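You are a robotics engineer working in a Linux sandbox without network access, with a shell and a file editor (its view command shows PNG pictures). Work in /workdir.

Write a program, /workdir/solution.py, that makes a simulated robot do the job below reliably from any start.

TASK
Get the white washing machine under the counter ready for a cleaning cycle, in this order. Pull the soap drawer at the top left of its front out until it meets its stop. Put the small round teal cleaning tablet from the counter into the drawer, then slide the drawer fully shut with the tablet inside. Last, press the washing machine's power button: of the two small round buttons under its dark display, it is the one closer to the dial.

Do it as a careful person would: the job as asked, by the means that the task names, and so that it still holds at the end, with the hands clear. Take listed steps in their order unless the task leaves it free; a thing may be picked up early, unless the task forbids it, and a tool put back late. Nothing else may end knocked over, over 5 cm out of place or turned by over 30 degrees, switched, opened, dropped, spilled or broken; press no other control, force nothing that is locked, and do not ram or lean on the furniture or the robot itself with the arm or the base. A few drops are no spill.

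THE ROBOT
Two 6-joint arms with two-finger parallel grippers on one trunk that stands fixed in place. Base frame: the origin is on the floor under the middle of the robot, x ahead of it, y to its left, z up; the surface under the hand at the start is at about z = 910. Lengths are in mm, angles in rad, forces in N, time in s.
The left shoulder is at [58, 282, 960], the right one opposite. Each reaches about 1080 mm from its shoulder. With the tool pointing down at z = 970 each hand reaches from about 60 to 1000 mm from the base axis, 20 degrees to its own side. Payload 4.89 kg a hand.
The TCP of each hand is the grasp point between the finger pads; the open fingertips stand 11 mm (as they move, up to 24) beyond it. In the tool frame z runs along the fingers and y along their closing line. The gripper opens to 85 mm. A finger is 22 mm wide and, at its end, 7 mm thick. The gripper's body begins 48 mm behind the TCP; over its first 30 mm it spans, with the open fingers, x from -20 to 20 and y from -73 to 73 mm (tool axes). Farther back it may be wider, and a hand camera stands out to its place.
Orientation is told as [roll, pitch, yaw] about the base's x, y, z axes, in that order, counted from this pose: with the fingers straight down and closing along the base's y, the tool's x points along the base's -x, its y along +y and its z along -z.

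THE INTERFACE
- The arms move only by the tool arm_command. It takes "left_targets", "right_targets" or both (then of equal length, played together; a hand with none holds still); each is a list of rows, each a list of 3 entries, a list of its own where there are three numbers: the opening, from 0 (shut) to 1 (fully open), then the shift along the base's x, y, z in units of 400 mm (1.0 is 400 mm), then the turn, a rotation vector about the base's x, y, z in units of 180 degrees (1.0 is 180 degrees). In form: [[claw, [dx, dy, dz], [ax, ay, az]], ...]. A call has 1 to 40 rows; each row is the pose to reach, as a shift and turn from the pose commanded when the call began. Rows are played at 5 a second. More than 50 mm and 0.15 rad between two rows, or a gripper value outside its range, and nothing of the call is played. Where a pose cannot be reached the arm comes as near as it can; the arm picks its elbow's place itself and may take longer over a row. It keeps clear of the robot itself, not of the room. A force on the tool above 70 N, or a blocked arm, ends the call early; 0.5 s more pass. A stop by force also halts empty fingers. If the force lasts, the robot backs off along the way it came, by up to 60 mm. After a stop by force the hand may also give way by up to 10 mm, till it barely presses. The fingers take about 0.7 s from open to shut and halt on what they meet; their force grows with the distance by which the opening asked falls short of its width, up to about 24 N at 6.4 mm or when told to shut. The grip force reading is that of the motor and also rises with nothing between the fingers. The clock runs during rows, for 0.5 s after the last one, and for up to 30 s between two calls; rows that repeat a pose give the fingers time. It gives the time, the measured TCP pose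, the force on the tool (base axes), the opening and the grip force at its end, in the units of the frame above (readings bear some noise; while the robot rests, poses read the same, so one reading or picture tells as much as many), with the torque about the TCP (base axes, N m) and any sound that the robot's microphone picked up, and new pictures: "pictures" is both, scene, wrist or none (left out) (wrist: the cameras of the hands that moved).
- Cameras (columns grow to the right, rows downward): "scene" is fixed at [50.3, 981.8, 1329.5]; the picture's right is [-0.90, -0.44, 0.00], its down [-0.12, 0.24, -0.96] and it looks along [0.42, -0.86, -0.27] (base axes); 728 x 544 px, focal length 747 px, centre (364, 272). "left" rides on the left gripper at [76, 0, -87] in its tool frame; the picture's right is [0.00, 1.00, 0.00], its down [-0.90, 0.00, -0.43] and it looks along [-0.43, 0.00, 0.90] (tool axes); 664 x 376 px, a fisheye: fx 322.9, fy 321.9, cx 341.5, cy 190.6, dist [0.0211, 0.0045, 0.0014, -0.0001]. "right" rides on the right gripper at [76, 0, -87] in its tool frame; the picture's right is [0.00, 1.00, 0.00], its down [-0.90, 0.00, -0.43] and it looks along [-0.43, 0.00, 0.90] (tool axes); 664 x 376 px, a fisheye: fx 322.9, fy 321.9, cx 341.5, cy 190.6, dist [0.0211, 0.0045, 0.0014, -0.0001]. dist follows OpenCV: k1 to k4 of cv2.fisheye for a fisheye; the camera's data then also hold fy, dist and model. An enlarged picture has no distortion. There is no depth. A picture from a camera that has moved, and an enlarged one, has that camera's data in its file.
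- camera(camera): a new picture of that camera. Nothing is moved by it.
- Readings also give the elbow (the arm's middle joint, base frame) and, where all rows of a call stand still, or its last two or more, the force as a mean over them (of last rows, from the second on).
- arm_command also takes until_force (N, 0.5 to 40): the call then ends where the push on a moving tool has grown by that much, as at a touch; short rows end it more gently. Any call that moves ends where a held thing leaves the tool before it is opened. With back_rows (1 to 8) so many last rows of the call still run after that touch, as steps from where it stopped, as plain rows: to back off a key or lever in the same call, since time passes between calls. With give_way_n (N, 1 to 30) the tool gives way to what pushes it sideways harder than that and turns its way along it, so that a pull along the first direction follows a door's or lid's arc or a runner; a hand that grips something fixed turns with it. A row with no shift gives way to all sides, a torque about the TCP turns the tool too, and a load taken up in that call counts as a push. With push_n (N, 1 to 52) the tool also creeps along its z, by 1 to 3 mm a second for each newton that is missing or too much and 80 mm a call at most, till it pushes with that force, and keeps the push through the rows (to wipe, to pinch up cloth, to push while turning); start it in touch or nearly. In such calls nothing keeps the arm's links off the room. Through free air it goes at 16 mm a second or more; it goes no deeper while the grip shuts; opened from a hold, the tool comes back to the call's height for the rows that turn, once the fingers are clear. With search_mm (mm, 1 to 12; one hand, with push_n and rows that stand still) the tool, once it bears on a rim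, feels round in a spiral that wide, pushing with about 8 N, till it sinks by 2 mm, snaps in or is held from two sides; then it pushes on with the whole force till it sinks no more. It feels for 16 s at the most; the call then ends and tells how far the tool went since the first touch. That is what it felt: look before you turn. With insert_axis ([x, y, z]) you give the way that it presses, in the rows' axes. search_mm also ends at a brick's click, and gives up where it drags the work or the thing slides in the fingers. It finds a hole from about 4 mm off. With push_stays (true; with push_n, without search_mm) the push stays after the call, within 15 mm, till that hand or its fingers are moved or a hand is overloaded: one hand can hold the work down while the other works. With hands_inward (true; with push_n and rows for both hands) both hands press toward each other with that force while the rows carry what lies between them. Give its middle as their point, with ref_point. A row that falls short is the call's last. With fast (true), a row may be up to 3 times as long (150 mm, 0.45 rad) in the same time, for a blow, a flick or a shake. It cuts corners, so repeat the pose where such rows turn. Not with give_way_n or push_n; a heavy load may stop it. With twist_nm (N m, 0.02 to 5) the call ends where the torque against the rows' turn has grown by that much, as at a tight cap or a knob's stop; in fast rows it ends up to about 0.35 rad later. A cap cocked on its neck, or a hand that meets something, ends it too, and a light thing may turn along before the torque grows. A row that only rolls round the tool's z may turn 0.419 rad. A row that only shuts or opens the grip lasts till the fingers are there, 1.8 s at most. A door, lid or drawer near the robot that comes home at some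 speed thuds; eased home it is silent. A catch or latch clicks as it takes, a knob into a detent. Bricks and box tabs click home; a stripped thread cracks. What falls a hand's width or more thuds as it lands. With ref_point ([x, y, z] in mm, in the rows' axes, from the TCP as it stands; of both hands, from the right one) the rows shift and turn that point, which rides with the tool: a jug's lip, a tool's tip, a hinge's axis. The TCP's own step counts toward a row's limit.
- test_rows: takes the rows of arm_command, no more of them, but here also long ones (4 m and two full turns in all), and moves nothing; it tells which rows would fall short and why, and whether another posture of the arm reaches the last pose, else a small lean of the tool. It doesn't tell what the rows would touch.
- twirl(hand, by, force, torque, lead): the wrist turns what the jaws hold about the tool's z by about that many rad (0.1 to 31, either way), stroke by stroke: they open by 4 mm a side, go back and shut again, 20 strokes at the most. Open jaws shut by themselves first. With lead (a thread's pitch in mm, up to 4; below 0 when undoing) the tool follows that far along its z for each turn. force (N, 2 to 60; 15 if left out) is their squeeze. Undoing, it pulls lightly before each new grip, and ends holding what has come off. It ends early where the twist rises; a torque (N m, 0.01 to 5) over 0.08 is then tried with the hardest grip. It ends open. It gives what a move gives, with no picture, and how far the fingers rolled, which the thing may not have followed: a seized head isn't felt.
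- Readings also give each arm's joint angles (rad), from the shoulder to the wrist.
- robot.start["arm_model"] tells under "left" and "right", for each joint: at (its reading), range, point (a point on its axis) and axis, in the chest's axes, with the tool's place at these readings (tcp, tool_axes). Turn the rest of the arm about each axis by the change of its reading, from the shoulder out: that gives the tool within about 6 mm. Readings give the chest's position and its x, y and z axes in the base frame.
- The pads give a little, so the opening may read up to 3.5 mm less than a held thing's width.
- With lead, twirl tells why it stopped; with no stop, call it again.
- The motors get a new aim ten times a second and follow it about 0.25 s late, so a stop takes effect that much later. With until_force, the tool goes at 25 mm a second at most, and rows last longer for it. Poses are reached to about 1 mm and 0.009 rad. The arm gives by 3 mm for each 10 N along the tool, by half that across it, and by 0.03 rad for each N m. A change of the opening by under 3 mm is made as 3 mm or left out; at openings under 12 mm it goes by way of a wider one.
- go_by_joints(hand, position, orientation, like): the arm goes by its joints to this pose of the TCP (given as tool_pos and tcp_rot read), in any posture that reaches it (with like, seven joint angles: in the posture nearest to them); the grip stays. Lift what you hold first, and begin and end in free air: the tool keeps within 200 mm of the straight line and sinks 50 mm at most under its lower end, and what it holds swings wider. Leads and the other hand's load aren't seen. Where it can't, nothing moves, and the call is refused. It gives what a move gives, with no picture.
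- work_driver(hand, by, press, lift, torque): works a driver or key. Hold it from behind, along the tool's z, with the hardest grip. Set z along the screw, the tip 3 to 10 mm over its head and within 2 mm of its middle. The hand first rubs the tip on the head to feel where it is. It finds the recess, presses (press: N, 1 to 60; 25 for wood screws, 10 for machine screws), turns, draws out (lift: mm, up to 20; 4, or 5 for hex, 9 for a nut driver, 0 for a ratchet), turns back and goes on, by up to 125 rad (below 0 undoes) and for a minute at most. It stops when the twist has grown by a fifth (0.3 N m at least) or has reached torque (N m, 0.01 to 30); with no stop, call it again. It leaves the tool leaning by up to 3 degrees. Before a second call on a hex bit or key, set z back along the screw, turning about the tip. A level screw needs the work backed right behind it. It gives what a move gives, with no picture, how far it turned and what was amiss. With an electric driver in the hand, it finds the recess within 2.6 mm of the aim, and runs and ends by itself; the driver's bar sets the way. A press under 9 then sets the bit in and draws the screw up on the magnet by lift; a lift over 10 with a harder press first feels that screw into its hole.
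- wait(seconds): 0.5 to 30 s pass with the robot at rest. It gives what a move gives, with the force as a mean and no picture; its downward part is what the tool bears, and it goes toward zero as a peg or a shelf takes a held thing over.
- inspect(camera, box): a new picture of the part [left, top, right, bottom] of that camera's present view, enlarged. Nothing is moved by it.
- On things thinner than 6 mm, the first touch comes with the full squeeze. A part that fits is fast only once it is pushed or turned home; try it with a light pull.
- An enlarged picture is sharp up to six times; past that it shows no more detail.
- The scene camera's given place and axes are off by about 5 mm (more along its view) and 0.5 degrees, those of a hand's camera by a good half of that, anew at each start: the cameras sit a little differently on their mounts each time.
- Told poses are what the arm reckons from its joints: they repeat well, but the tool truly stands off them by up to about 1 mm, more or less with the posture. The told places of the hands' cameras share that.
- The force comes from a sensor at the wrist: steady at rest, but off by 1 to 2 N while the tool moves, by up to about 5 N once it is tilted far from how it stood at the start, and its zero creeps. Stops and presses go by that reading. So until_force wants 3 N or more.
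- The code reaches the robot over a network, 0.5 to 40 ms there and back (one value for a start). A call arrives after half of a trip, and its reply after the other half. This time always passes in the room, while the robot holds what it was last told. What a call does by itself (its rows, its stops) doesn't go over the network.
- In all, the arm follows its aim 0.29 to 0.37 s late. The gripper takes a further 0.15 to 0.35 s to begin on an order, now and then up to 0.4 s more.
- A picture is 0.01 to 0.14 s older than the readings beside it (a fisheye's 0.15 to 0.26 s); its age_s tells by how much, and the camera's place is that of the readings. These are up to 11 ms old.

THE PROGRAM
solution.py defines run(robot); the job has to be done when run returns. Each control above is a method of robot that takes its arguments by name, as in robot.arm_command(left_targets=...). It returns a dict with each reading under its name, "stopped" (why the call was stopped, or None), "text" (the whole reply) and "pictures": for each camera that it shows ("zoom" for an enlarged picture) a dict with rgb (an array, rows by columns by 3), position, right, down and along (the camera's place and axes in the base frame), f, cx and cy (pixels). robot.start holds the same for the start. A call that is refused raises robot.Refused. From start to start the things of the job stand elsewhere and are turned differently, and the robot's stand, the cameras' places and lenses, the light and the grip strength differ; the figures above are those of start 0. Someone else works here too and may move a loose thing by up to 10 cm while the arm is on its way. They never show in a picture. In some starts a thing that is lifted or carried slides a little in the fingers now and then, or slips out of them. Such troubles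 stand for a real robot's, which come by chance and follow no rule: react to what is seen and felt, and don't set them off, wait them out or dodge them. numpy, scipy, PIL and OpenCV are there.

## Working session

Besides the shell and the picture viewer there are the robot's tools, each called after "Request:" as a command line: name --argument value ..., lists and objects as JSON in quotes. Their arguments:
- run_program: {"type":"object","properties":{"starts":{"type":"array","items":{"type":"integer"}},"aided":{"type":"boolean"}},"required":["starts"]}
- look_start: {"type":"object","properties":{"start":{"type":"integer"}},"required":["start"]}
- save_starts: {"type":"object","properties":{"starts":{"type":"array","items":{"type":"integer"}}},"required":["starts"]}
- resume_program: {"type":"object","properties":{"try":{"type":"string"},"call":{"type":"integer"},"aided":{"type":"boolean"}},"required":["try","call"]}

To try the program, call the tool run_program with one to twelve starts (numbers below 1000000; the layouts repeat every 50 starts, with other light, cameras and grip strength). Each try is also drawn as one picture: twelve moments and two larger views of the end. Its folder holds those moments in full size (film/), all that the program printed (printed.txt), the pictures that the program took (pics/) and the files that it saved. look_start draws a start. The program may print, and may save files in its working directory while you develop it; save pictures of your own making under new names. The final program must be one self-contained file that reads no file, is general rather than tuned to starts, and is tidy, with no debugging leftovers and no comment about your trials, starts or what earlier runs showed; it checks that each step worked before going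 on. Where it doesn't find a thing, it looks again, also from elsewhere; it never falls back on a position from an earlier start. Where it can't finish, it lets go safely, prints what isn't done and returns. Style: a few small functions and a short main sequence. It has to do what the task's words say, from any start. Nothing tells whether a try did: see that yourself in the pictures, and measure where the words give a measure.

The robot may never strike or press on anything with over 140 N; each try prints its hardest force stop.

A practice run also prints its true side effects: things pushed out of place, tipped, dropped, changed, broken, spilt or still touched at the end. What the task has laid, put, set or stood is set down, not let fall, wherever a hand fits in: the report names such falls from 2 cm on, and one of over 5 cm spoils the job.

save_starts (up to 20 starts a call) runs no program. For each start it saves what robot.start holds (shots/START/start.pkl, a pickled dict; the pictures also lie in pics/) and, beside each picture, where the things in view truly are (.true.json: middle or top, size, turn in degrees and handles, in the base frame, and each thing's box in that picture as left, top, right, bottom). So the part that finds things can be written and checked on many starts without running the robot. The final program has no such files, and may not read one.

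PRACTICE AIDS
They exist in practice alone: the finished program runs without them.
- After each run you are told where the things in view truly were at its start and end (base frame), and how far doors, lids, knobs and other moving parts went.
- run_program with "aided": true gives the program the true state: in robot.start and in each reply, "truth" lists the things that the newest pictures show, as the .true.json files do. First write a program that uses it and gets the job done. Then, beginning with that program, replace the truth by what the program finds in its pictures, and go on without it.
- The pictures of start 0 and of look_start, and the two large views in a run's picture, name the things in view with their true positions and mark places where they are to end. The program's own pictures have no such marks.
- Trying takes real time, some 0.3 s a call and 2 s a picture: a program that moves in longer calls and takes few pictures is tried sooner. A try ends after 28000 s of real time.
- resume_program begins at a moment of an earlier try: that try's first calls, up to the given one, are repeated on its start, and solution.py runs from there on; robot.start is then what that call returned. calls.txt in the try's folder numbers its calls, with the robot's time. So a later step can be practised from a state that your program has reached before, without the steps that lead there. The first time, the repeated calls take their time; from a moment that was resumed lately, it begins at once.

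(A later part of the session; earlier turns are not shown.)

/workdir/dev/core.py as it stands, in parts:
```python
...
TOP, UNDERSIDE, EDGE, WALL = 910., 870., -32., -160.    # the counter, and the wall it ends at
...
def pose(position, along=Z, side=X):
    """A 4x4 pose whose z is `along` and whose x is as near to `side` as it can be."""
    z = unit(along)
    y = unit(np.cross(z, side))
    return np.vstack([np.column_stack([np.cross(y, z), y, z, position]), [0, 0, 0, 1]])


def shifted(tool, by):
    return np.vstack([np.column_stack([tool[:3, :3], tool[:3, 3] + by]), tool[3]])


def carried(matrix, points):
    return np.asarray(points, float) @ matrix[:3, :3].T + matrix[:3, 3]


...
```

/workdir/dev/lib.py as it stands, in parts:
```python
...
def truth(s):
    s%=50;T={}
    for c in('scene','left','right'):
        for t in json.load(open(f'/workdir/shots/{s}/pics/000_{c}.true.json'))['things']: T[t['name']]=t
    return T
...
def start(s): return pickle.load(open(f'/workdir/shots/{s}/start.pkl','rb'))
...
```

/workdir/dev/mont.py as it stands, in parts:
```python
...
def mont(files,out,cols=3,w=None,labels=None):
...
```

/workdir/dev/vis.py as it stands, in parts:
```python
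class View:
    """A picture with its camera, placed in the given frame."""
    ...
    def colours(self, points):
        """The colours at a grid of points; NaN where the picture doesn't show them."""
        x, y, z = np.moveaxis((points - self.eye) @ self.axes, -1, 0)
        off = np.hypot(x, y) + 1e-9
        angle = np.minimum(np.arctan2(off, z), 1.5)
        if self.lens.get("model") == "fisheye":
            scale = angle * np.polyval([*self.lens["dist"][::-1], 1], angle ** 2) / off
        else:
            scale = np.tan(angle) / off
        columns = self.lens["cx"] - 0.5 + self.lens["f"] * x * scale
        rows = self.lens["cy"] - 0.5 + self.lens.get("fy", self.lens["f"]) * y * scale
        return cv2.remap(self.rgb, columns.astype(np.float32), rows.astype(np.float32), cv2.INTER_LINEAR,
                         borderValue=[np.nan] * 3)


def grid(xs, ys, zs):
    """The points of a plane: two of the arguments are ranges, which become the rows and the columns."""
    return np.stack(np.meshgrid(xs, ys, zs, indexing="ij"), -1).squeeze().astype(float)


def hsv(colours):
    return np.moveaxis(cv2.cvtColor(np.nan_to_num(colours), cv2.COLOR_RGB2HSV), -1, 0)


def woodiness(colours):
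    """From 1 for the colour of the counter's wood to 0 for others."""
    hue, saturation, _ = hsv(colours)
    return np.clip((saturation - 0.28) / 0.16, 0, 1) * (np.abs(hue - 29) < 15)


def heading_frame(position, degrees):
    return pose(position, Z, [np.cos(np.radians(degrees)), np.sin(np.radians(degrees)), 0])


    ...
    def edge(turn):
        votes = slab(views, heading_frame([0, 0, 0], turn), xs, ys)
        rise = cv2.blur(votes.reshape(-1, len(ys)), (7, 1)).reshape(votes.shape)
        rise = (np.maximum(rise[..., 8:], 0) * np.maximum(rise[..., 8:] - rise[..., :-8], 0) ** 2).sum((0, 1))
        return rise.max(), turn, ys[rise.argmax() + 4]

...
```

View /workdir/dev/m1.png

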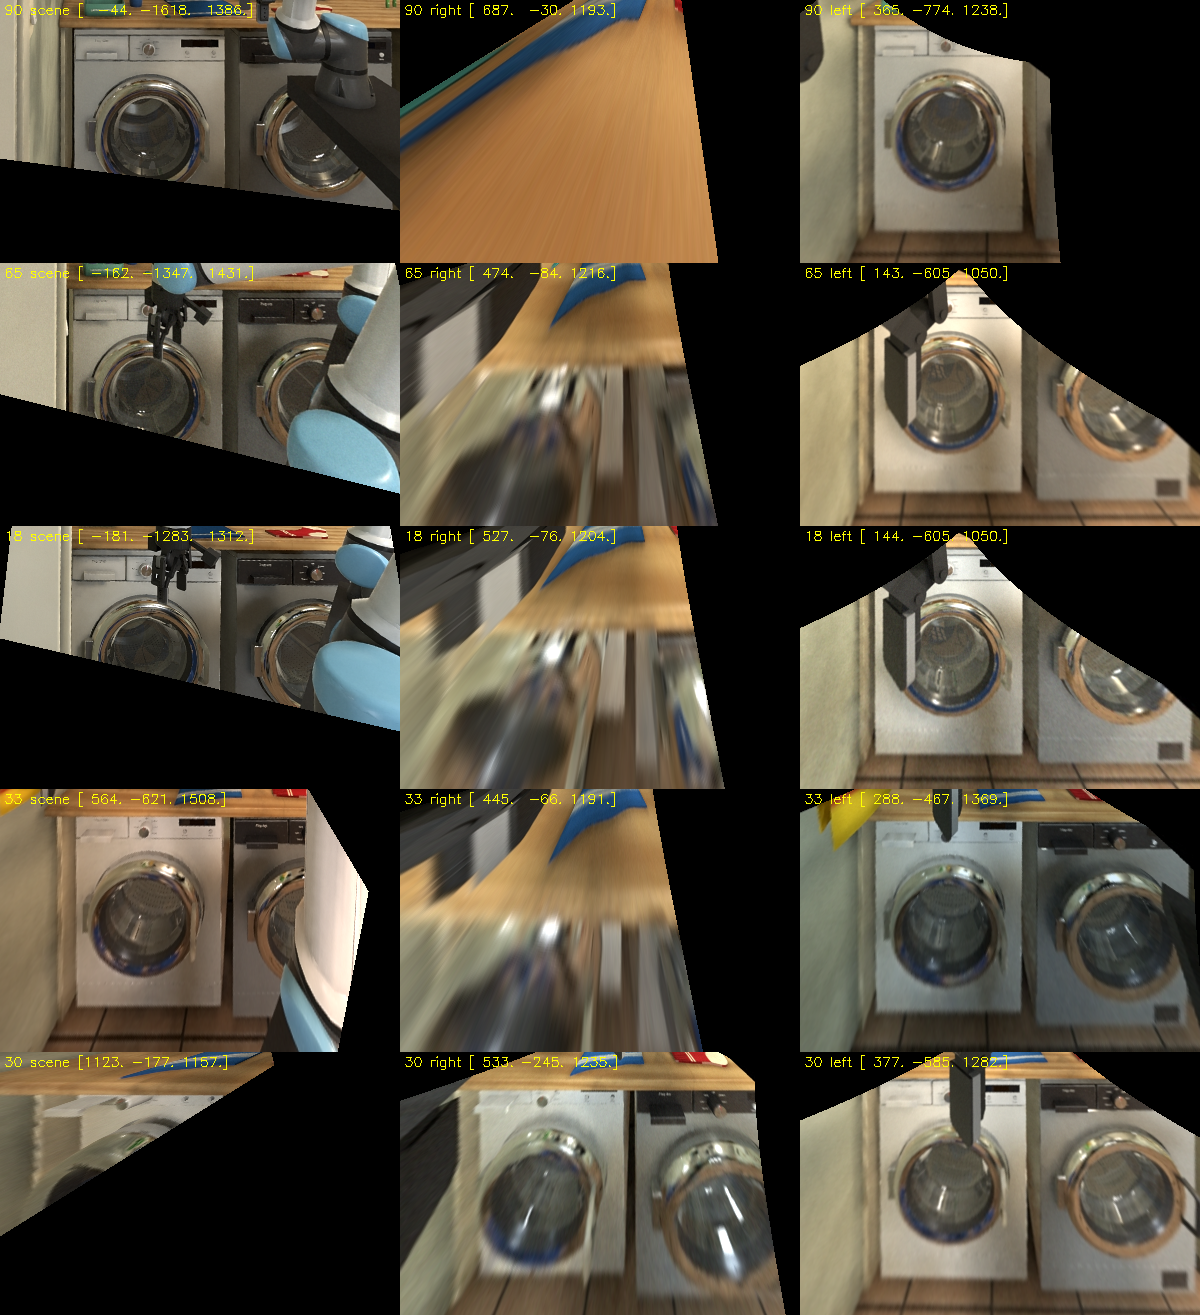

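```bash
cd /workdir/dev && python3 - <<'E'
s=open('vis.py').read()
a=s.index('def heading_frame')
s=s[:a]+'''def contrast(colours, reach):
    """How much lighter each place is than the places round it; 0 where nothing is seen."""
    seen = np.isfinite(colours[..., 0]).astype(np.float32)
    light = np.log(np.nan_to_num(colours).mean(-1) + 0.05) * seen
    around = cv2.GaussianBlur(light, (0, 0), reach) / (cv2.GaussianBlur(seen, (0, 0), reach) + 1e-6)
    return (light - around) * seen


def upright_frame(position, turn):
    return pose(position, Z, [np.cos(turn), np.sin(turn), 0])


def counter_edges(views):
    """Likely frames for the washer, from straight borders of wood that face the robot; their x is still open."""
    span, votes = np.arange(-1500, 1500, 6.), 0
    top = grid(span, span, TOP)
    for view in views:
        faces = np.array([view.colours(top), view.colours(top - (TOP - UNDERSIDE) * Z)])
        plain = [np.clip((0.42 - saturation) / 0.12, 0, 1) * (value > 0.2) for _, saturation, value in map(hsv, faces)]
        vote = np.minimum(*map(woodiness, faces)) - np.maximum(*plain)
        votes = votes + vote * np.isfinite(faces).all((0, -1)) * view.detail(top, Z)
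    places, votes, edges = top[votes != 0], votes[votes != 0], []
    for turn in np.radians(np.arange(-225, 45, 1.)):
        frame = upright_frame([0, 0, 0], turn)
        summed = np.cumsum(np.bincount((places @ frame[:3, 1] / 4).clip(0, 400).astype(int), votes, 401)[1:-1])
        rise = summed[12:] - 2 * summed[6:-6] + summed[:-12]
        edges.append((rise.max(), shifted(frame, (4 * (rise.argmax() + 8) - EDGE) * frame[:3, 1])))
    peaks = [edge for k, edge in enumerate(edges) if edge[0] == max(e[0] for e in edges[max(k - 6, 0):k + 7])]
    return [frame for _, frame in sorted(peaks, key=lambda edge: -edge[0])[:5]]


def match_front(views, frame):
    """Slides a sketch of the two machines along the frame's x; returns how well it fits best, and that frame."""
    xs, zs = np.arange(-1900, 1900, 8.), np.arange(-60, 860, 8.)
    x, _, z = np.moveaxis(grid(np.arange(-250, 1100, 8.), 0, zs), -1, 0)
    sketch = np.select([z < 20, np.hypot(x - 190, z - 430) < 200, (np.abs(x - 392) < 75) & (np.abs(z - 796) < 16),
                        np.hypot(x - 840, z - 430) < 200, x < WALL, x < -105, x < 490, x < 545, z > 720],
                       [0.45, 0.5, 0.1, 0.45, 0.8, 0.6, 1.0, 0.35, 0.25], 0.65)
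    sketch = contrast(sketch[..., None].astype(np.float32), 6)
    front = carried(frame, grid(xs, FRONT, zs))
    seen = sum(contrast(view.colours(front), 6).clip(-0.3, 0.3) * view.detail(front, frame[:3, 1])
               for view in views if (view.eye - frame[:3, 3]) @ frame[:3, 1] < -150)
    fits = cv2.matchTemplate(np.float32(seen + 0 * front[..., 0]), sketch, cv2.TM_CCORR_NORMED)[:, 0]
    return fits.max(), shifted(frame, (xs[fits.argmax()] + 250) * frame[:3, 0])


FRONT = 24.
'''
s=s.replace('''borderValue=[np.nan] * 3)
''','''borderValue=[np.nan] * 3)

    def detail(self, points, normal):
        """How finely the picture shows a surface at these points, from 0 to 1."""
        rays = points - self.eye
        far = np.linalg.norm(rays, axis=-1)
        return np.minimum(self.lens["f"] / far * np.sqrt(np.abs(rays @ normal) / far) / 0.6, 1)
''')
open('vis.py','w').write(s)
E
cat > v1.py <<'E'
import sys,time,os;exec(open('core.py').read()+open('vis.py').read())
import lib
E=[];S=sorted(map(int,os.listdir('../shots')))
for s in S:
    t=time.time();V=[View(p) for p in lib.start(s)['pictures'].values()];R=[match_front(V,f) for f in counter_edges(V)]
    k=int(np.argmax([r[0] for r in R]));D=np.linalg.inv(lib.frame(s))@R[k][1]
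    E.append([*(carried(D,[300,0,0])-[300,0,0])[:2],np.degrees(np.arctan2(D[1,0],D[0,0])),k,R[k][0],sorted(r[0] for r in R)[-2]])
E=np.array(E);np.set_printoptions(suppress=True);print(time.time()-t)
for s,e in zip(S,E):
    if abs(e[0])>25 or abs(e[1])>15 or abs(e[2])>2.5 or e[3]>0 or e[4]<e[5]+.1: print(s,e.round(2))
print(np.percentile(E,[0,5,50,95,100],axis=0).round(2))
E
python3 v1.py
```

```text
0.3005712032318115
0 [-1.97 -6.25  0.    0.    0.27  0.2 ]
1 [ 0.4  -6.94  2.    0.    0.22  0.17]
7 [-1.97  1.75  0.    0.    0.24  0.21]
8 [-9.97  9.75  0.    0.    0.33  0.26]
9 [ 6.03 -2.25  0.    0.    0.23  0.17]
10 [-1.97  1.75  0.    0.    0.26  0.18]
18 [-4.02 11.35 -2.    0.    0.3   0.26]
23 [-1.97  1.75  0.    0.    0.26  0.2 ]
28 [-1.97  1.75  0.    0.    0.26  0.18]
36 [-1.97 -6.25  0.    0.    0.28  0.19]
38 [ -557.42 -1060.32    62.       4.       0.32     0.28]
42 [ -389.02 -1059.13   105.       1.       0.24     0.23]
44 [6.03 9.75 0.   0.   0.28 0.2 ]
45 [-9.97 -2.25  0.    0.    0.22  0.2 ]
46 [-1.97  1.75  0.    0.    0.24  0.17]
48 [2.44 5.75 0.   0.   0.31 0.25]
52 [-1.97  1.75  0.    0.    0.24  0.17]
53 [-1.97  1.75  0.    0.    0.34  0.34]
57 [-12.54 -18.92   1.     0.     0.22   0.13]
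59 [-9.97 -2.25  0.    0.    0.28  0.19]
60 [14.03  1.75  0.    0.    0.26  0.21]
62 [-1.97  1.75  0.    0.    0.27  0.17]
65 [ 3.18 -2.64  1.    0.    0.32  0.23]
66 [-1.97  5.75  0.    0.    0.24  0.16]
68 [6.03 9.75 0.   0.   0.36 0.27]
74 [0.23 2.45 0.   0.   0.25 0.25]
77 [ 0.23 15.54  0.    0.    0.27  0.09]
78 [-9.97 -6.25  0.    0.    0.22  0.17]
83 [6.03 1.75 0.   0.   0.41 0.33]
86 [-1.97 -2.25  0.    0.    0.26  0.18]
90 [-10.78 -60.32  -3.     2.     0.35   0.17]
96 [-1.97 -6.25  0.    0.    0.23  0.18]
97 [-1.97 -2.25  0.    0.    0.22  0.18]
98 [2.44 5.75 0.   0.   0.32 0.31]
99 [-9.97 -6.25  0.    0.    0.2   0.16]
118 [ 6.03 -2.25  0.    0.    0.37  0.28]
196 [-1.97  1.75  0.    0.    0.27  0.24]
[[ -557.42 -1060.32    -3.       0.       0.2      0.08]
 [  -12.32    -6.63    -1.       0.       0.23     0.09]
 [   -1.97     1.75     0.       0.       0.32     0.17]
 [    6.03     9.75     1.       0.       0.42     0.27]
 [   20.31    15.54   105.       4.       0.45     0.34]]
```

```bash
cd /workdir/dev && cat > v2.py <<'E'
import sys,time;exec(open('core.py').read()+open('vis.py').read())
import lib;from mont import mont
ims=[];L=[]
for s in map(int,sys.argv[1:]):
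    F=lib.frame(s)
    for c,p in lib.start(s)['pictures'].items():
        v=View(p);g=carried(F,grid(np.arange(-500,1100,6.),np.arange(-500,600,6.),TOP))
        faces=np.array([v.colours(g),v.colours(g-40*Z)])
        col=np.nan_to_num(faces[0])[...,::-1].transpose(1,0,2)[::-1]
        plain = [np.clip((0.42 - saturation) / 0.12, 0, 1) * (value > 0.2) for _, saturation, value in map(hsv, faces)]
        w=((np.minimum(*map(woodiness, faces)) - np.maximum(*plain))*np.isfinite(faces).all((0,-1))*v.detail(g,Z)).T[::-1]
        im=np.hstack([col*255*1.2,np.repeat((w[...,None]+1)*127,3,-1)]).clip(0,255).astype(np.uint8).copy()
        for o in(0,267): cv2.polylines(im,[np.array([[o+57,0],[o+57,105],[o+266,105]])],False,(0,0,255))
        ims.append(im);L.append(f'{s} {c}')
mont(ims,'m1.png',3,None,L)
E
python3 v2.py 90 190 57
```

```text
(no output)
```

View /workdir/dev/m1.png

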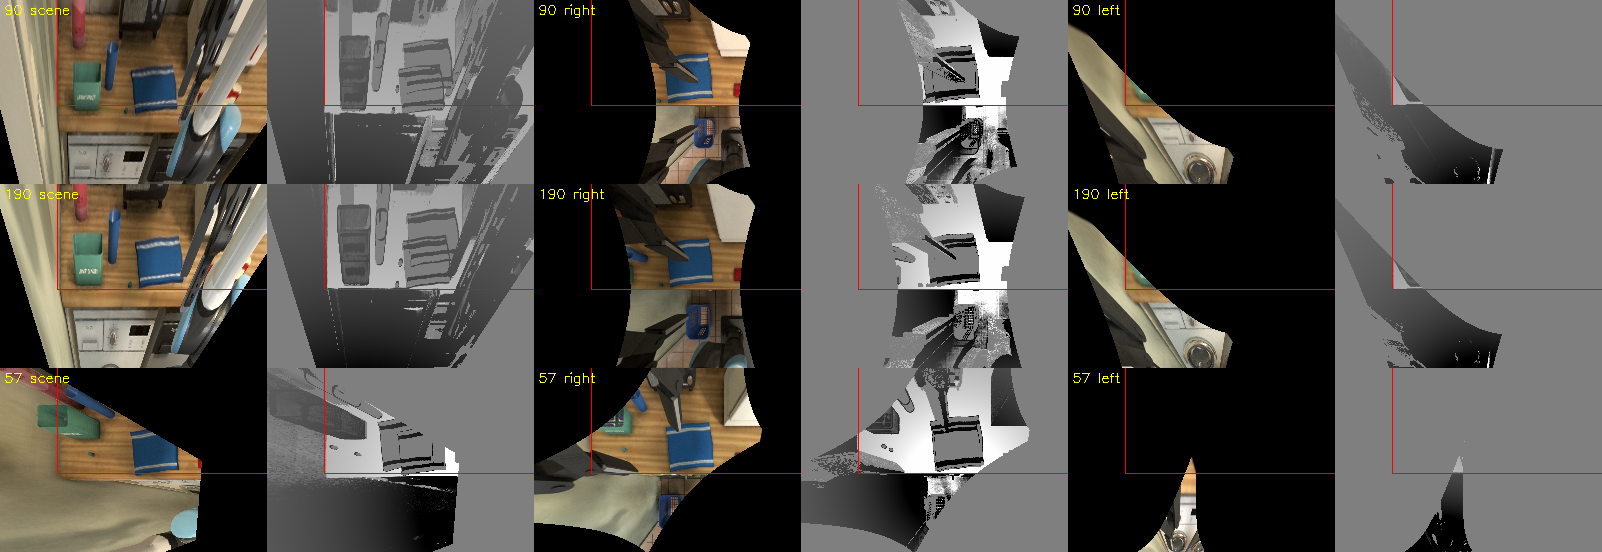

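```bash
cd /workdir/dev && python3 - <<'E'
s=open('vis.py').read()
s=s.replace("return [frame for _, frame in sorted(peaks, key=lambda edge: -edge[0])[:5]]","return sorted(peaks, key=lambda edge: -edge[0])[:4]")
s=s.replace("cv2.TM_CCORR_NORMED)[:, 0]","cv2.TM_CCORR)[:, 0]")
open('vis.py','w').write(s)
E
cat > v1.py <<'E'
import sys,time,os;exec(open('core.py').read()+open('vis.py').read())
import lib
E=[];S=sorted(map(int,os.listdir('../shots')))
for s in S:
    t=time.time();V=[View(p) for p in lib.start(s)['pictures'].values()];C=counter_edges(V);R=[(match_front(V,f),st) for st,f in C]
    sc=[r[0][0]*r[1] for r in R];k=int(np.argmax(sc));F=R[k][0][1]
    dys=np.arange(-80,81,10);fit=[match_front(V,shifted(F,d*F[:3,1]))[0] for d in dys]
    D=np.linalg.inv(lib.frame(s))@F;e=(carried(D,[300,0,0])-[300,0,0])[:2]
    E.append([*e,np.degrees(np.arctan2(D[1,0],D[0,0])),k,sorted(sc)[-2]/max(sc),e[1]+dys[np.argmax(fit)],R[k][0][0]])
E=np.array(E);np.set_printoptions(suppress=True);print(time.time()-t)
for s,e in zip(S,E):
    if abs(e[0])>25 or abs(e[1])>20 or abs(e[2])>2.5 or e[3]>0 or e[4]>.6: print(s,e.round(2))
print(np.percentile(E,[0,5,50,95,100],axis=0).round(2))
E
python3 v1.py
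```

```text
0.5424160957336426
90 [-10.78 -60.32  -3.     2.     0.3  -50.32 149.14]
[[-19.99 -60.32  -3.     0.     0.03 -50.32  57.88]
 [-11.22  -6.25  -1.     0.     0.04 -12.47  70.66]
 [ -1.97   1.75   0.     0.     0.1   -1.97 110.09]
 [  6.03   9.75   1.     0.     0.26  11.75 222.61]
 [ 20.31  15.54   2.     2.     0.43  41.75 260.56]]
```

```bash
cd /workdir/dev && cat > c2.py <<'E'
import sys,time,os,json;exec(open('core.py').read()+open('vis.py').read())
import lib
R=[]
for s in sorted(map(int,os.listdir('../shots'))):
    F=lib.frame(s);T=lib.truth(s)
    if 'cleaning tablet' not in T: continue
    tp=carried(np.linalg.inv(F),T['cleaning tablet']['centre'])
    for c,p in lib.start(s)['pictures'].items():
        v=View(p,F);g=grid(np.arange(-160,700,2.),np.arange(-30,400,2.),913.5);col=v.colours(g);h,sa,val=hsv(col)
        w=woodiness(col)>.9
        if w.sum()<3000 or v.detail(tp,Z)<.9: continue
        wood=np.median(col[w],0);gain=np.array([1,.75,.47])/wood;gain/=gain.mean()
        d=np.linalg.norm(g-tp,axis=-1);row=[]
        for cc in(col,(col*gain).astype(np.float32)):
            h,sa,val=hsv(cc);m=(h>115)&(h<200)&(sa>.25)&(val>.08)
            a,b=m&(d<20),m&(d>30)&(g[...,0]<160)
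            if a.sum()<45: break
            row+=[np.median(h[a]),np.median(sa[a]),*(np.percentile(h[b],[50,95]) if b.sum()>500 else [np.nan]*2)]
        else: R.append(row+list(wood/wood[0])[1:])
R=np.array(R);np.set_printoptions(suppress=True,linewidth=150);print(len(R));print(np.nanpercentile(R,[0,5,25,50,75,95,100],axis=0).round(2))
E
python3 c2.py
```

```text
44
[[159.76   0.44 134.51 140.78 167.23   0.46 149.62 156.11   0.69   0.38]
 [160.18   0.46 135.72 141.27 171.15   0.47 150.5  156.33   0.7    0.4 ]
 [164.03   0.48 139.37 146.01 173.47   0.49 152.09 157.65   0.73   0.42]
 [165.27   0.49 141.46 148.29 174.49   0.5  153.62 159.51   0.74   0.43]
 [167.28   0.51 145.68 153.16 175.45   0.51 155.17 163.6    0.75   0.43]
 [170.64   0.51 148.62 156.81 176.5    0.52 157.87 166.17   0.76   0.46]
 [174.91   0.53 153.43 157.96 177.51   0.53 159.51 166.64   0.78   0.48]]
```

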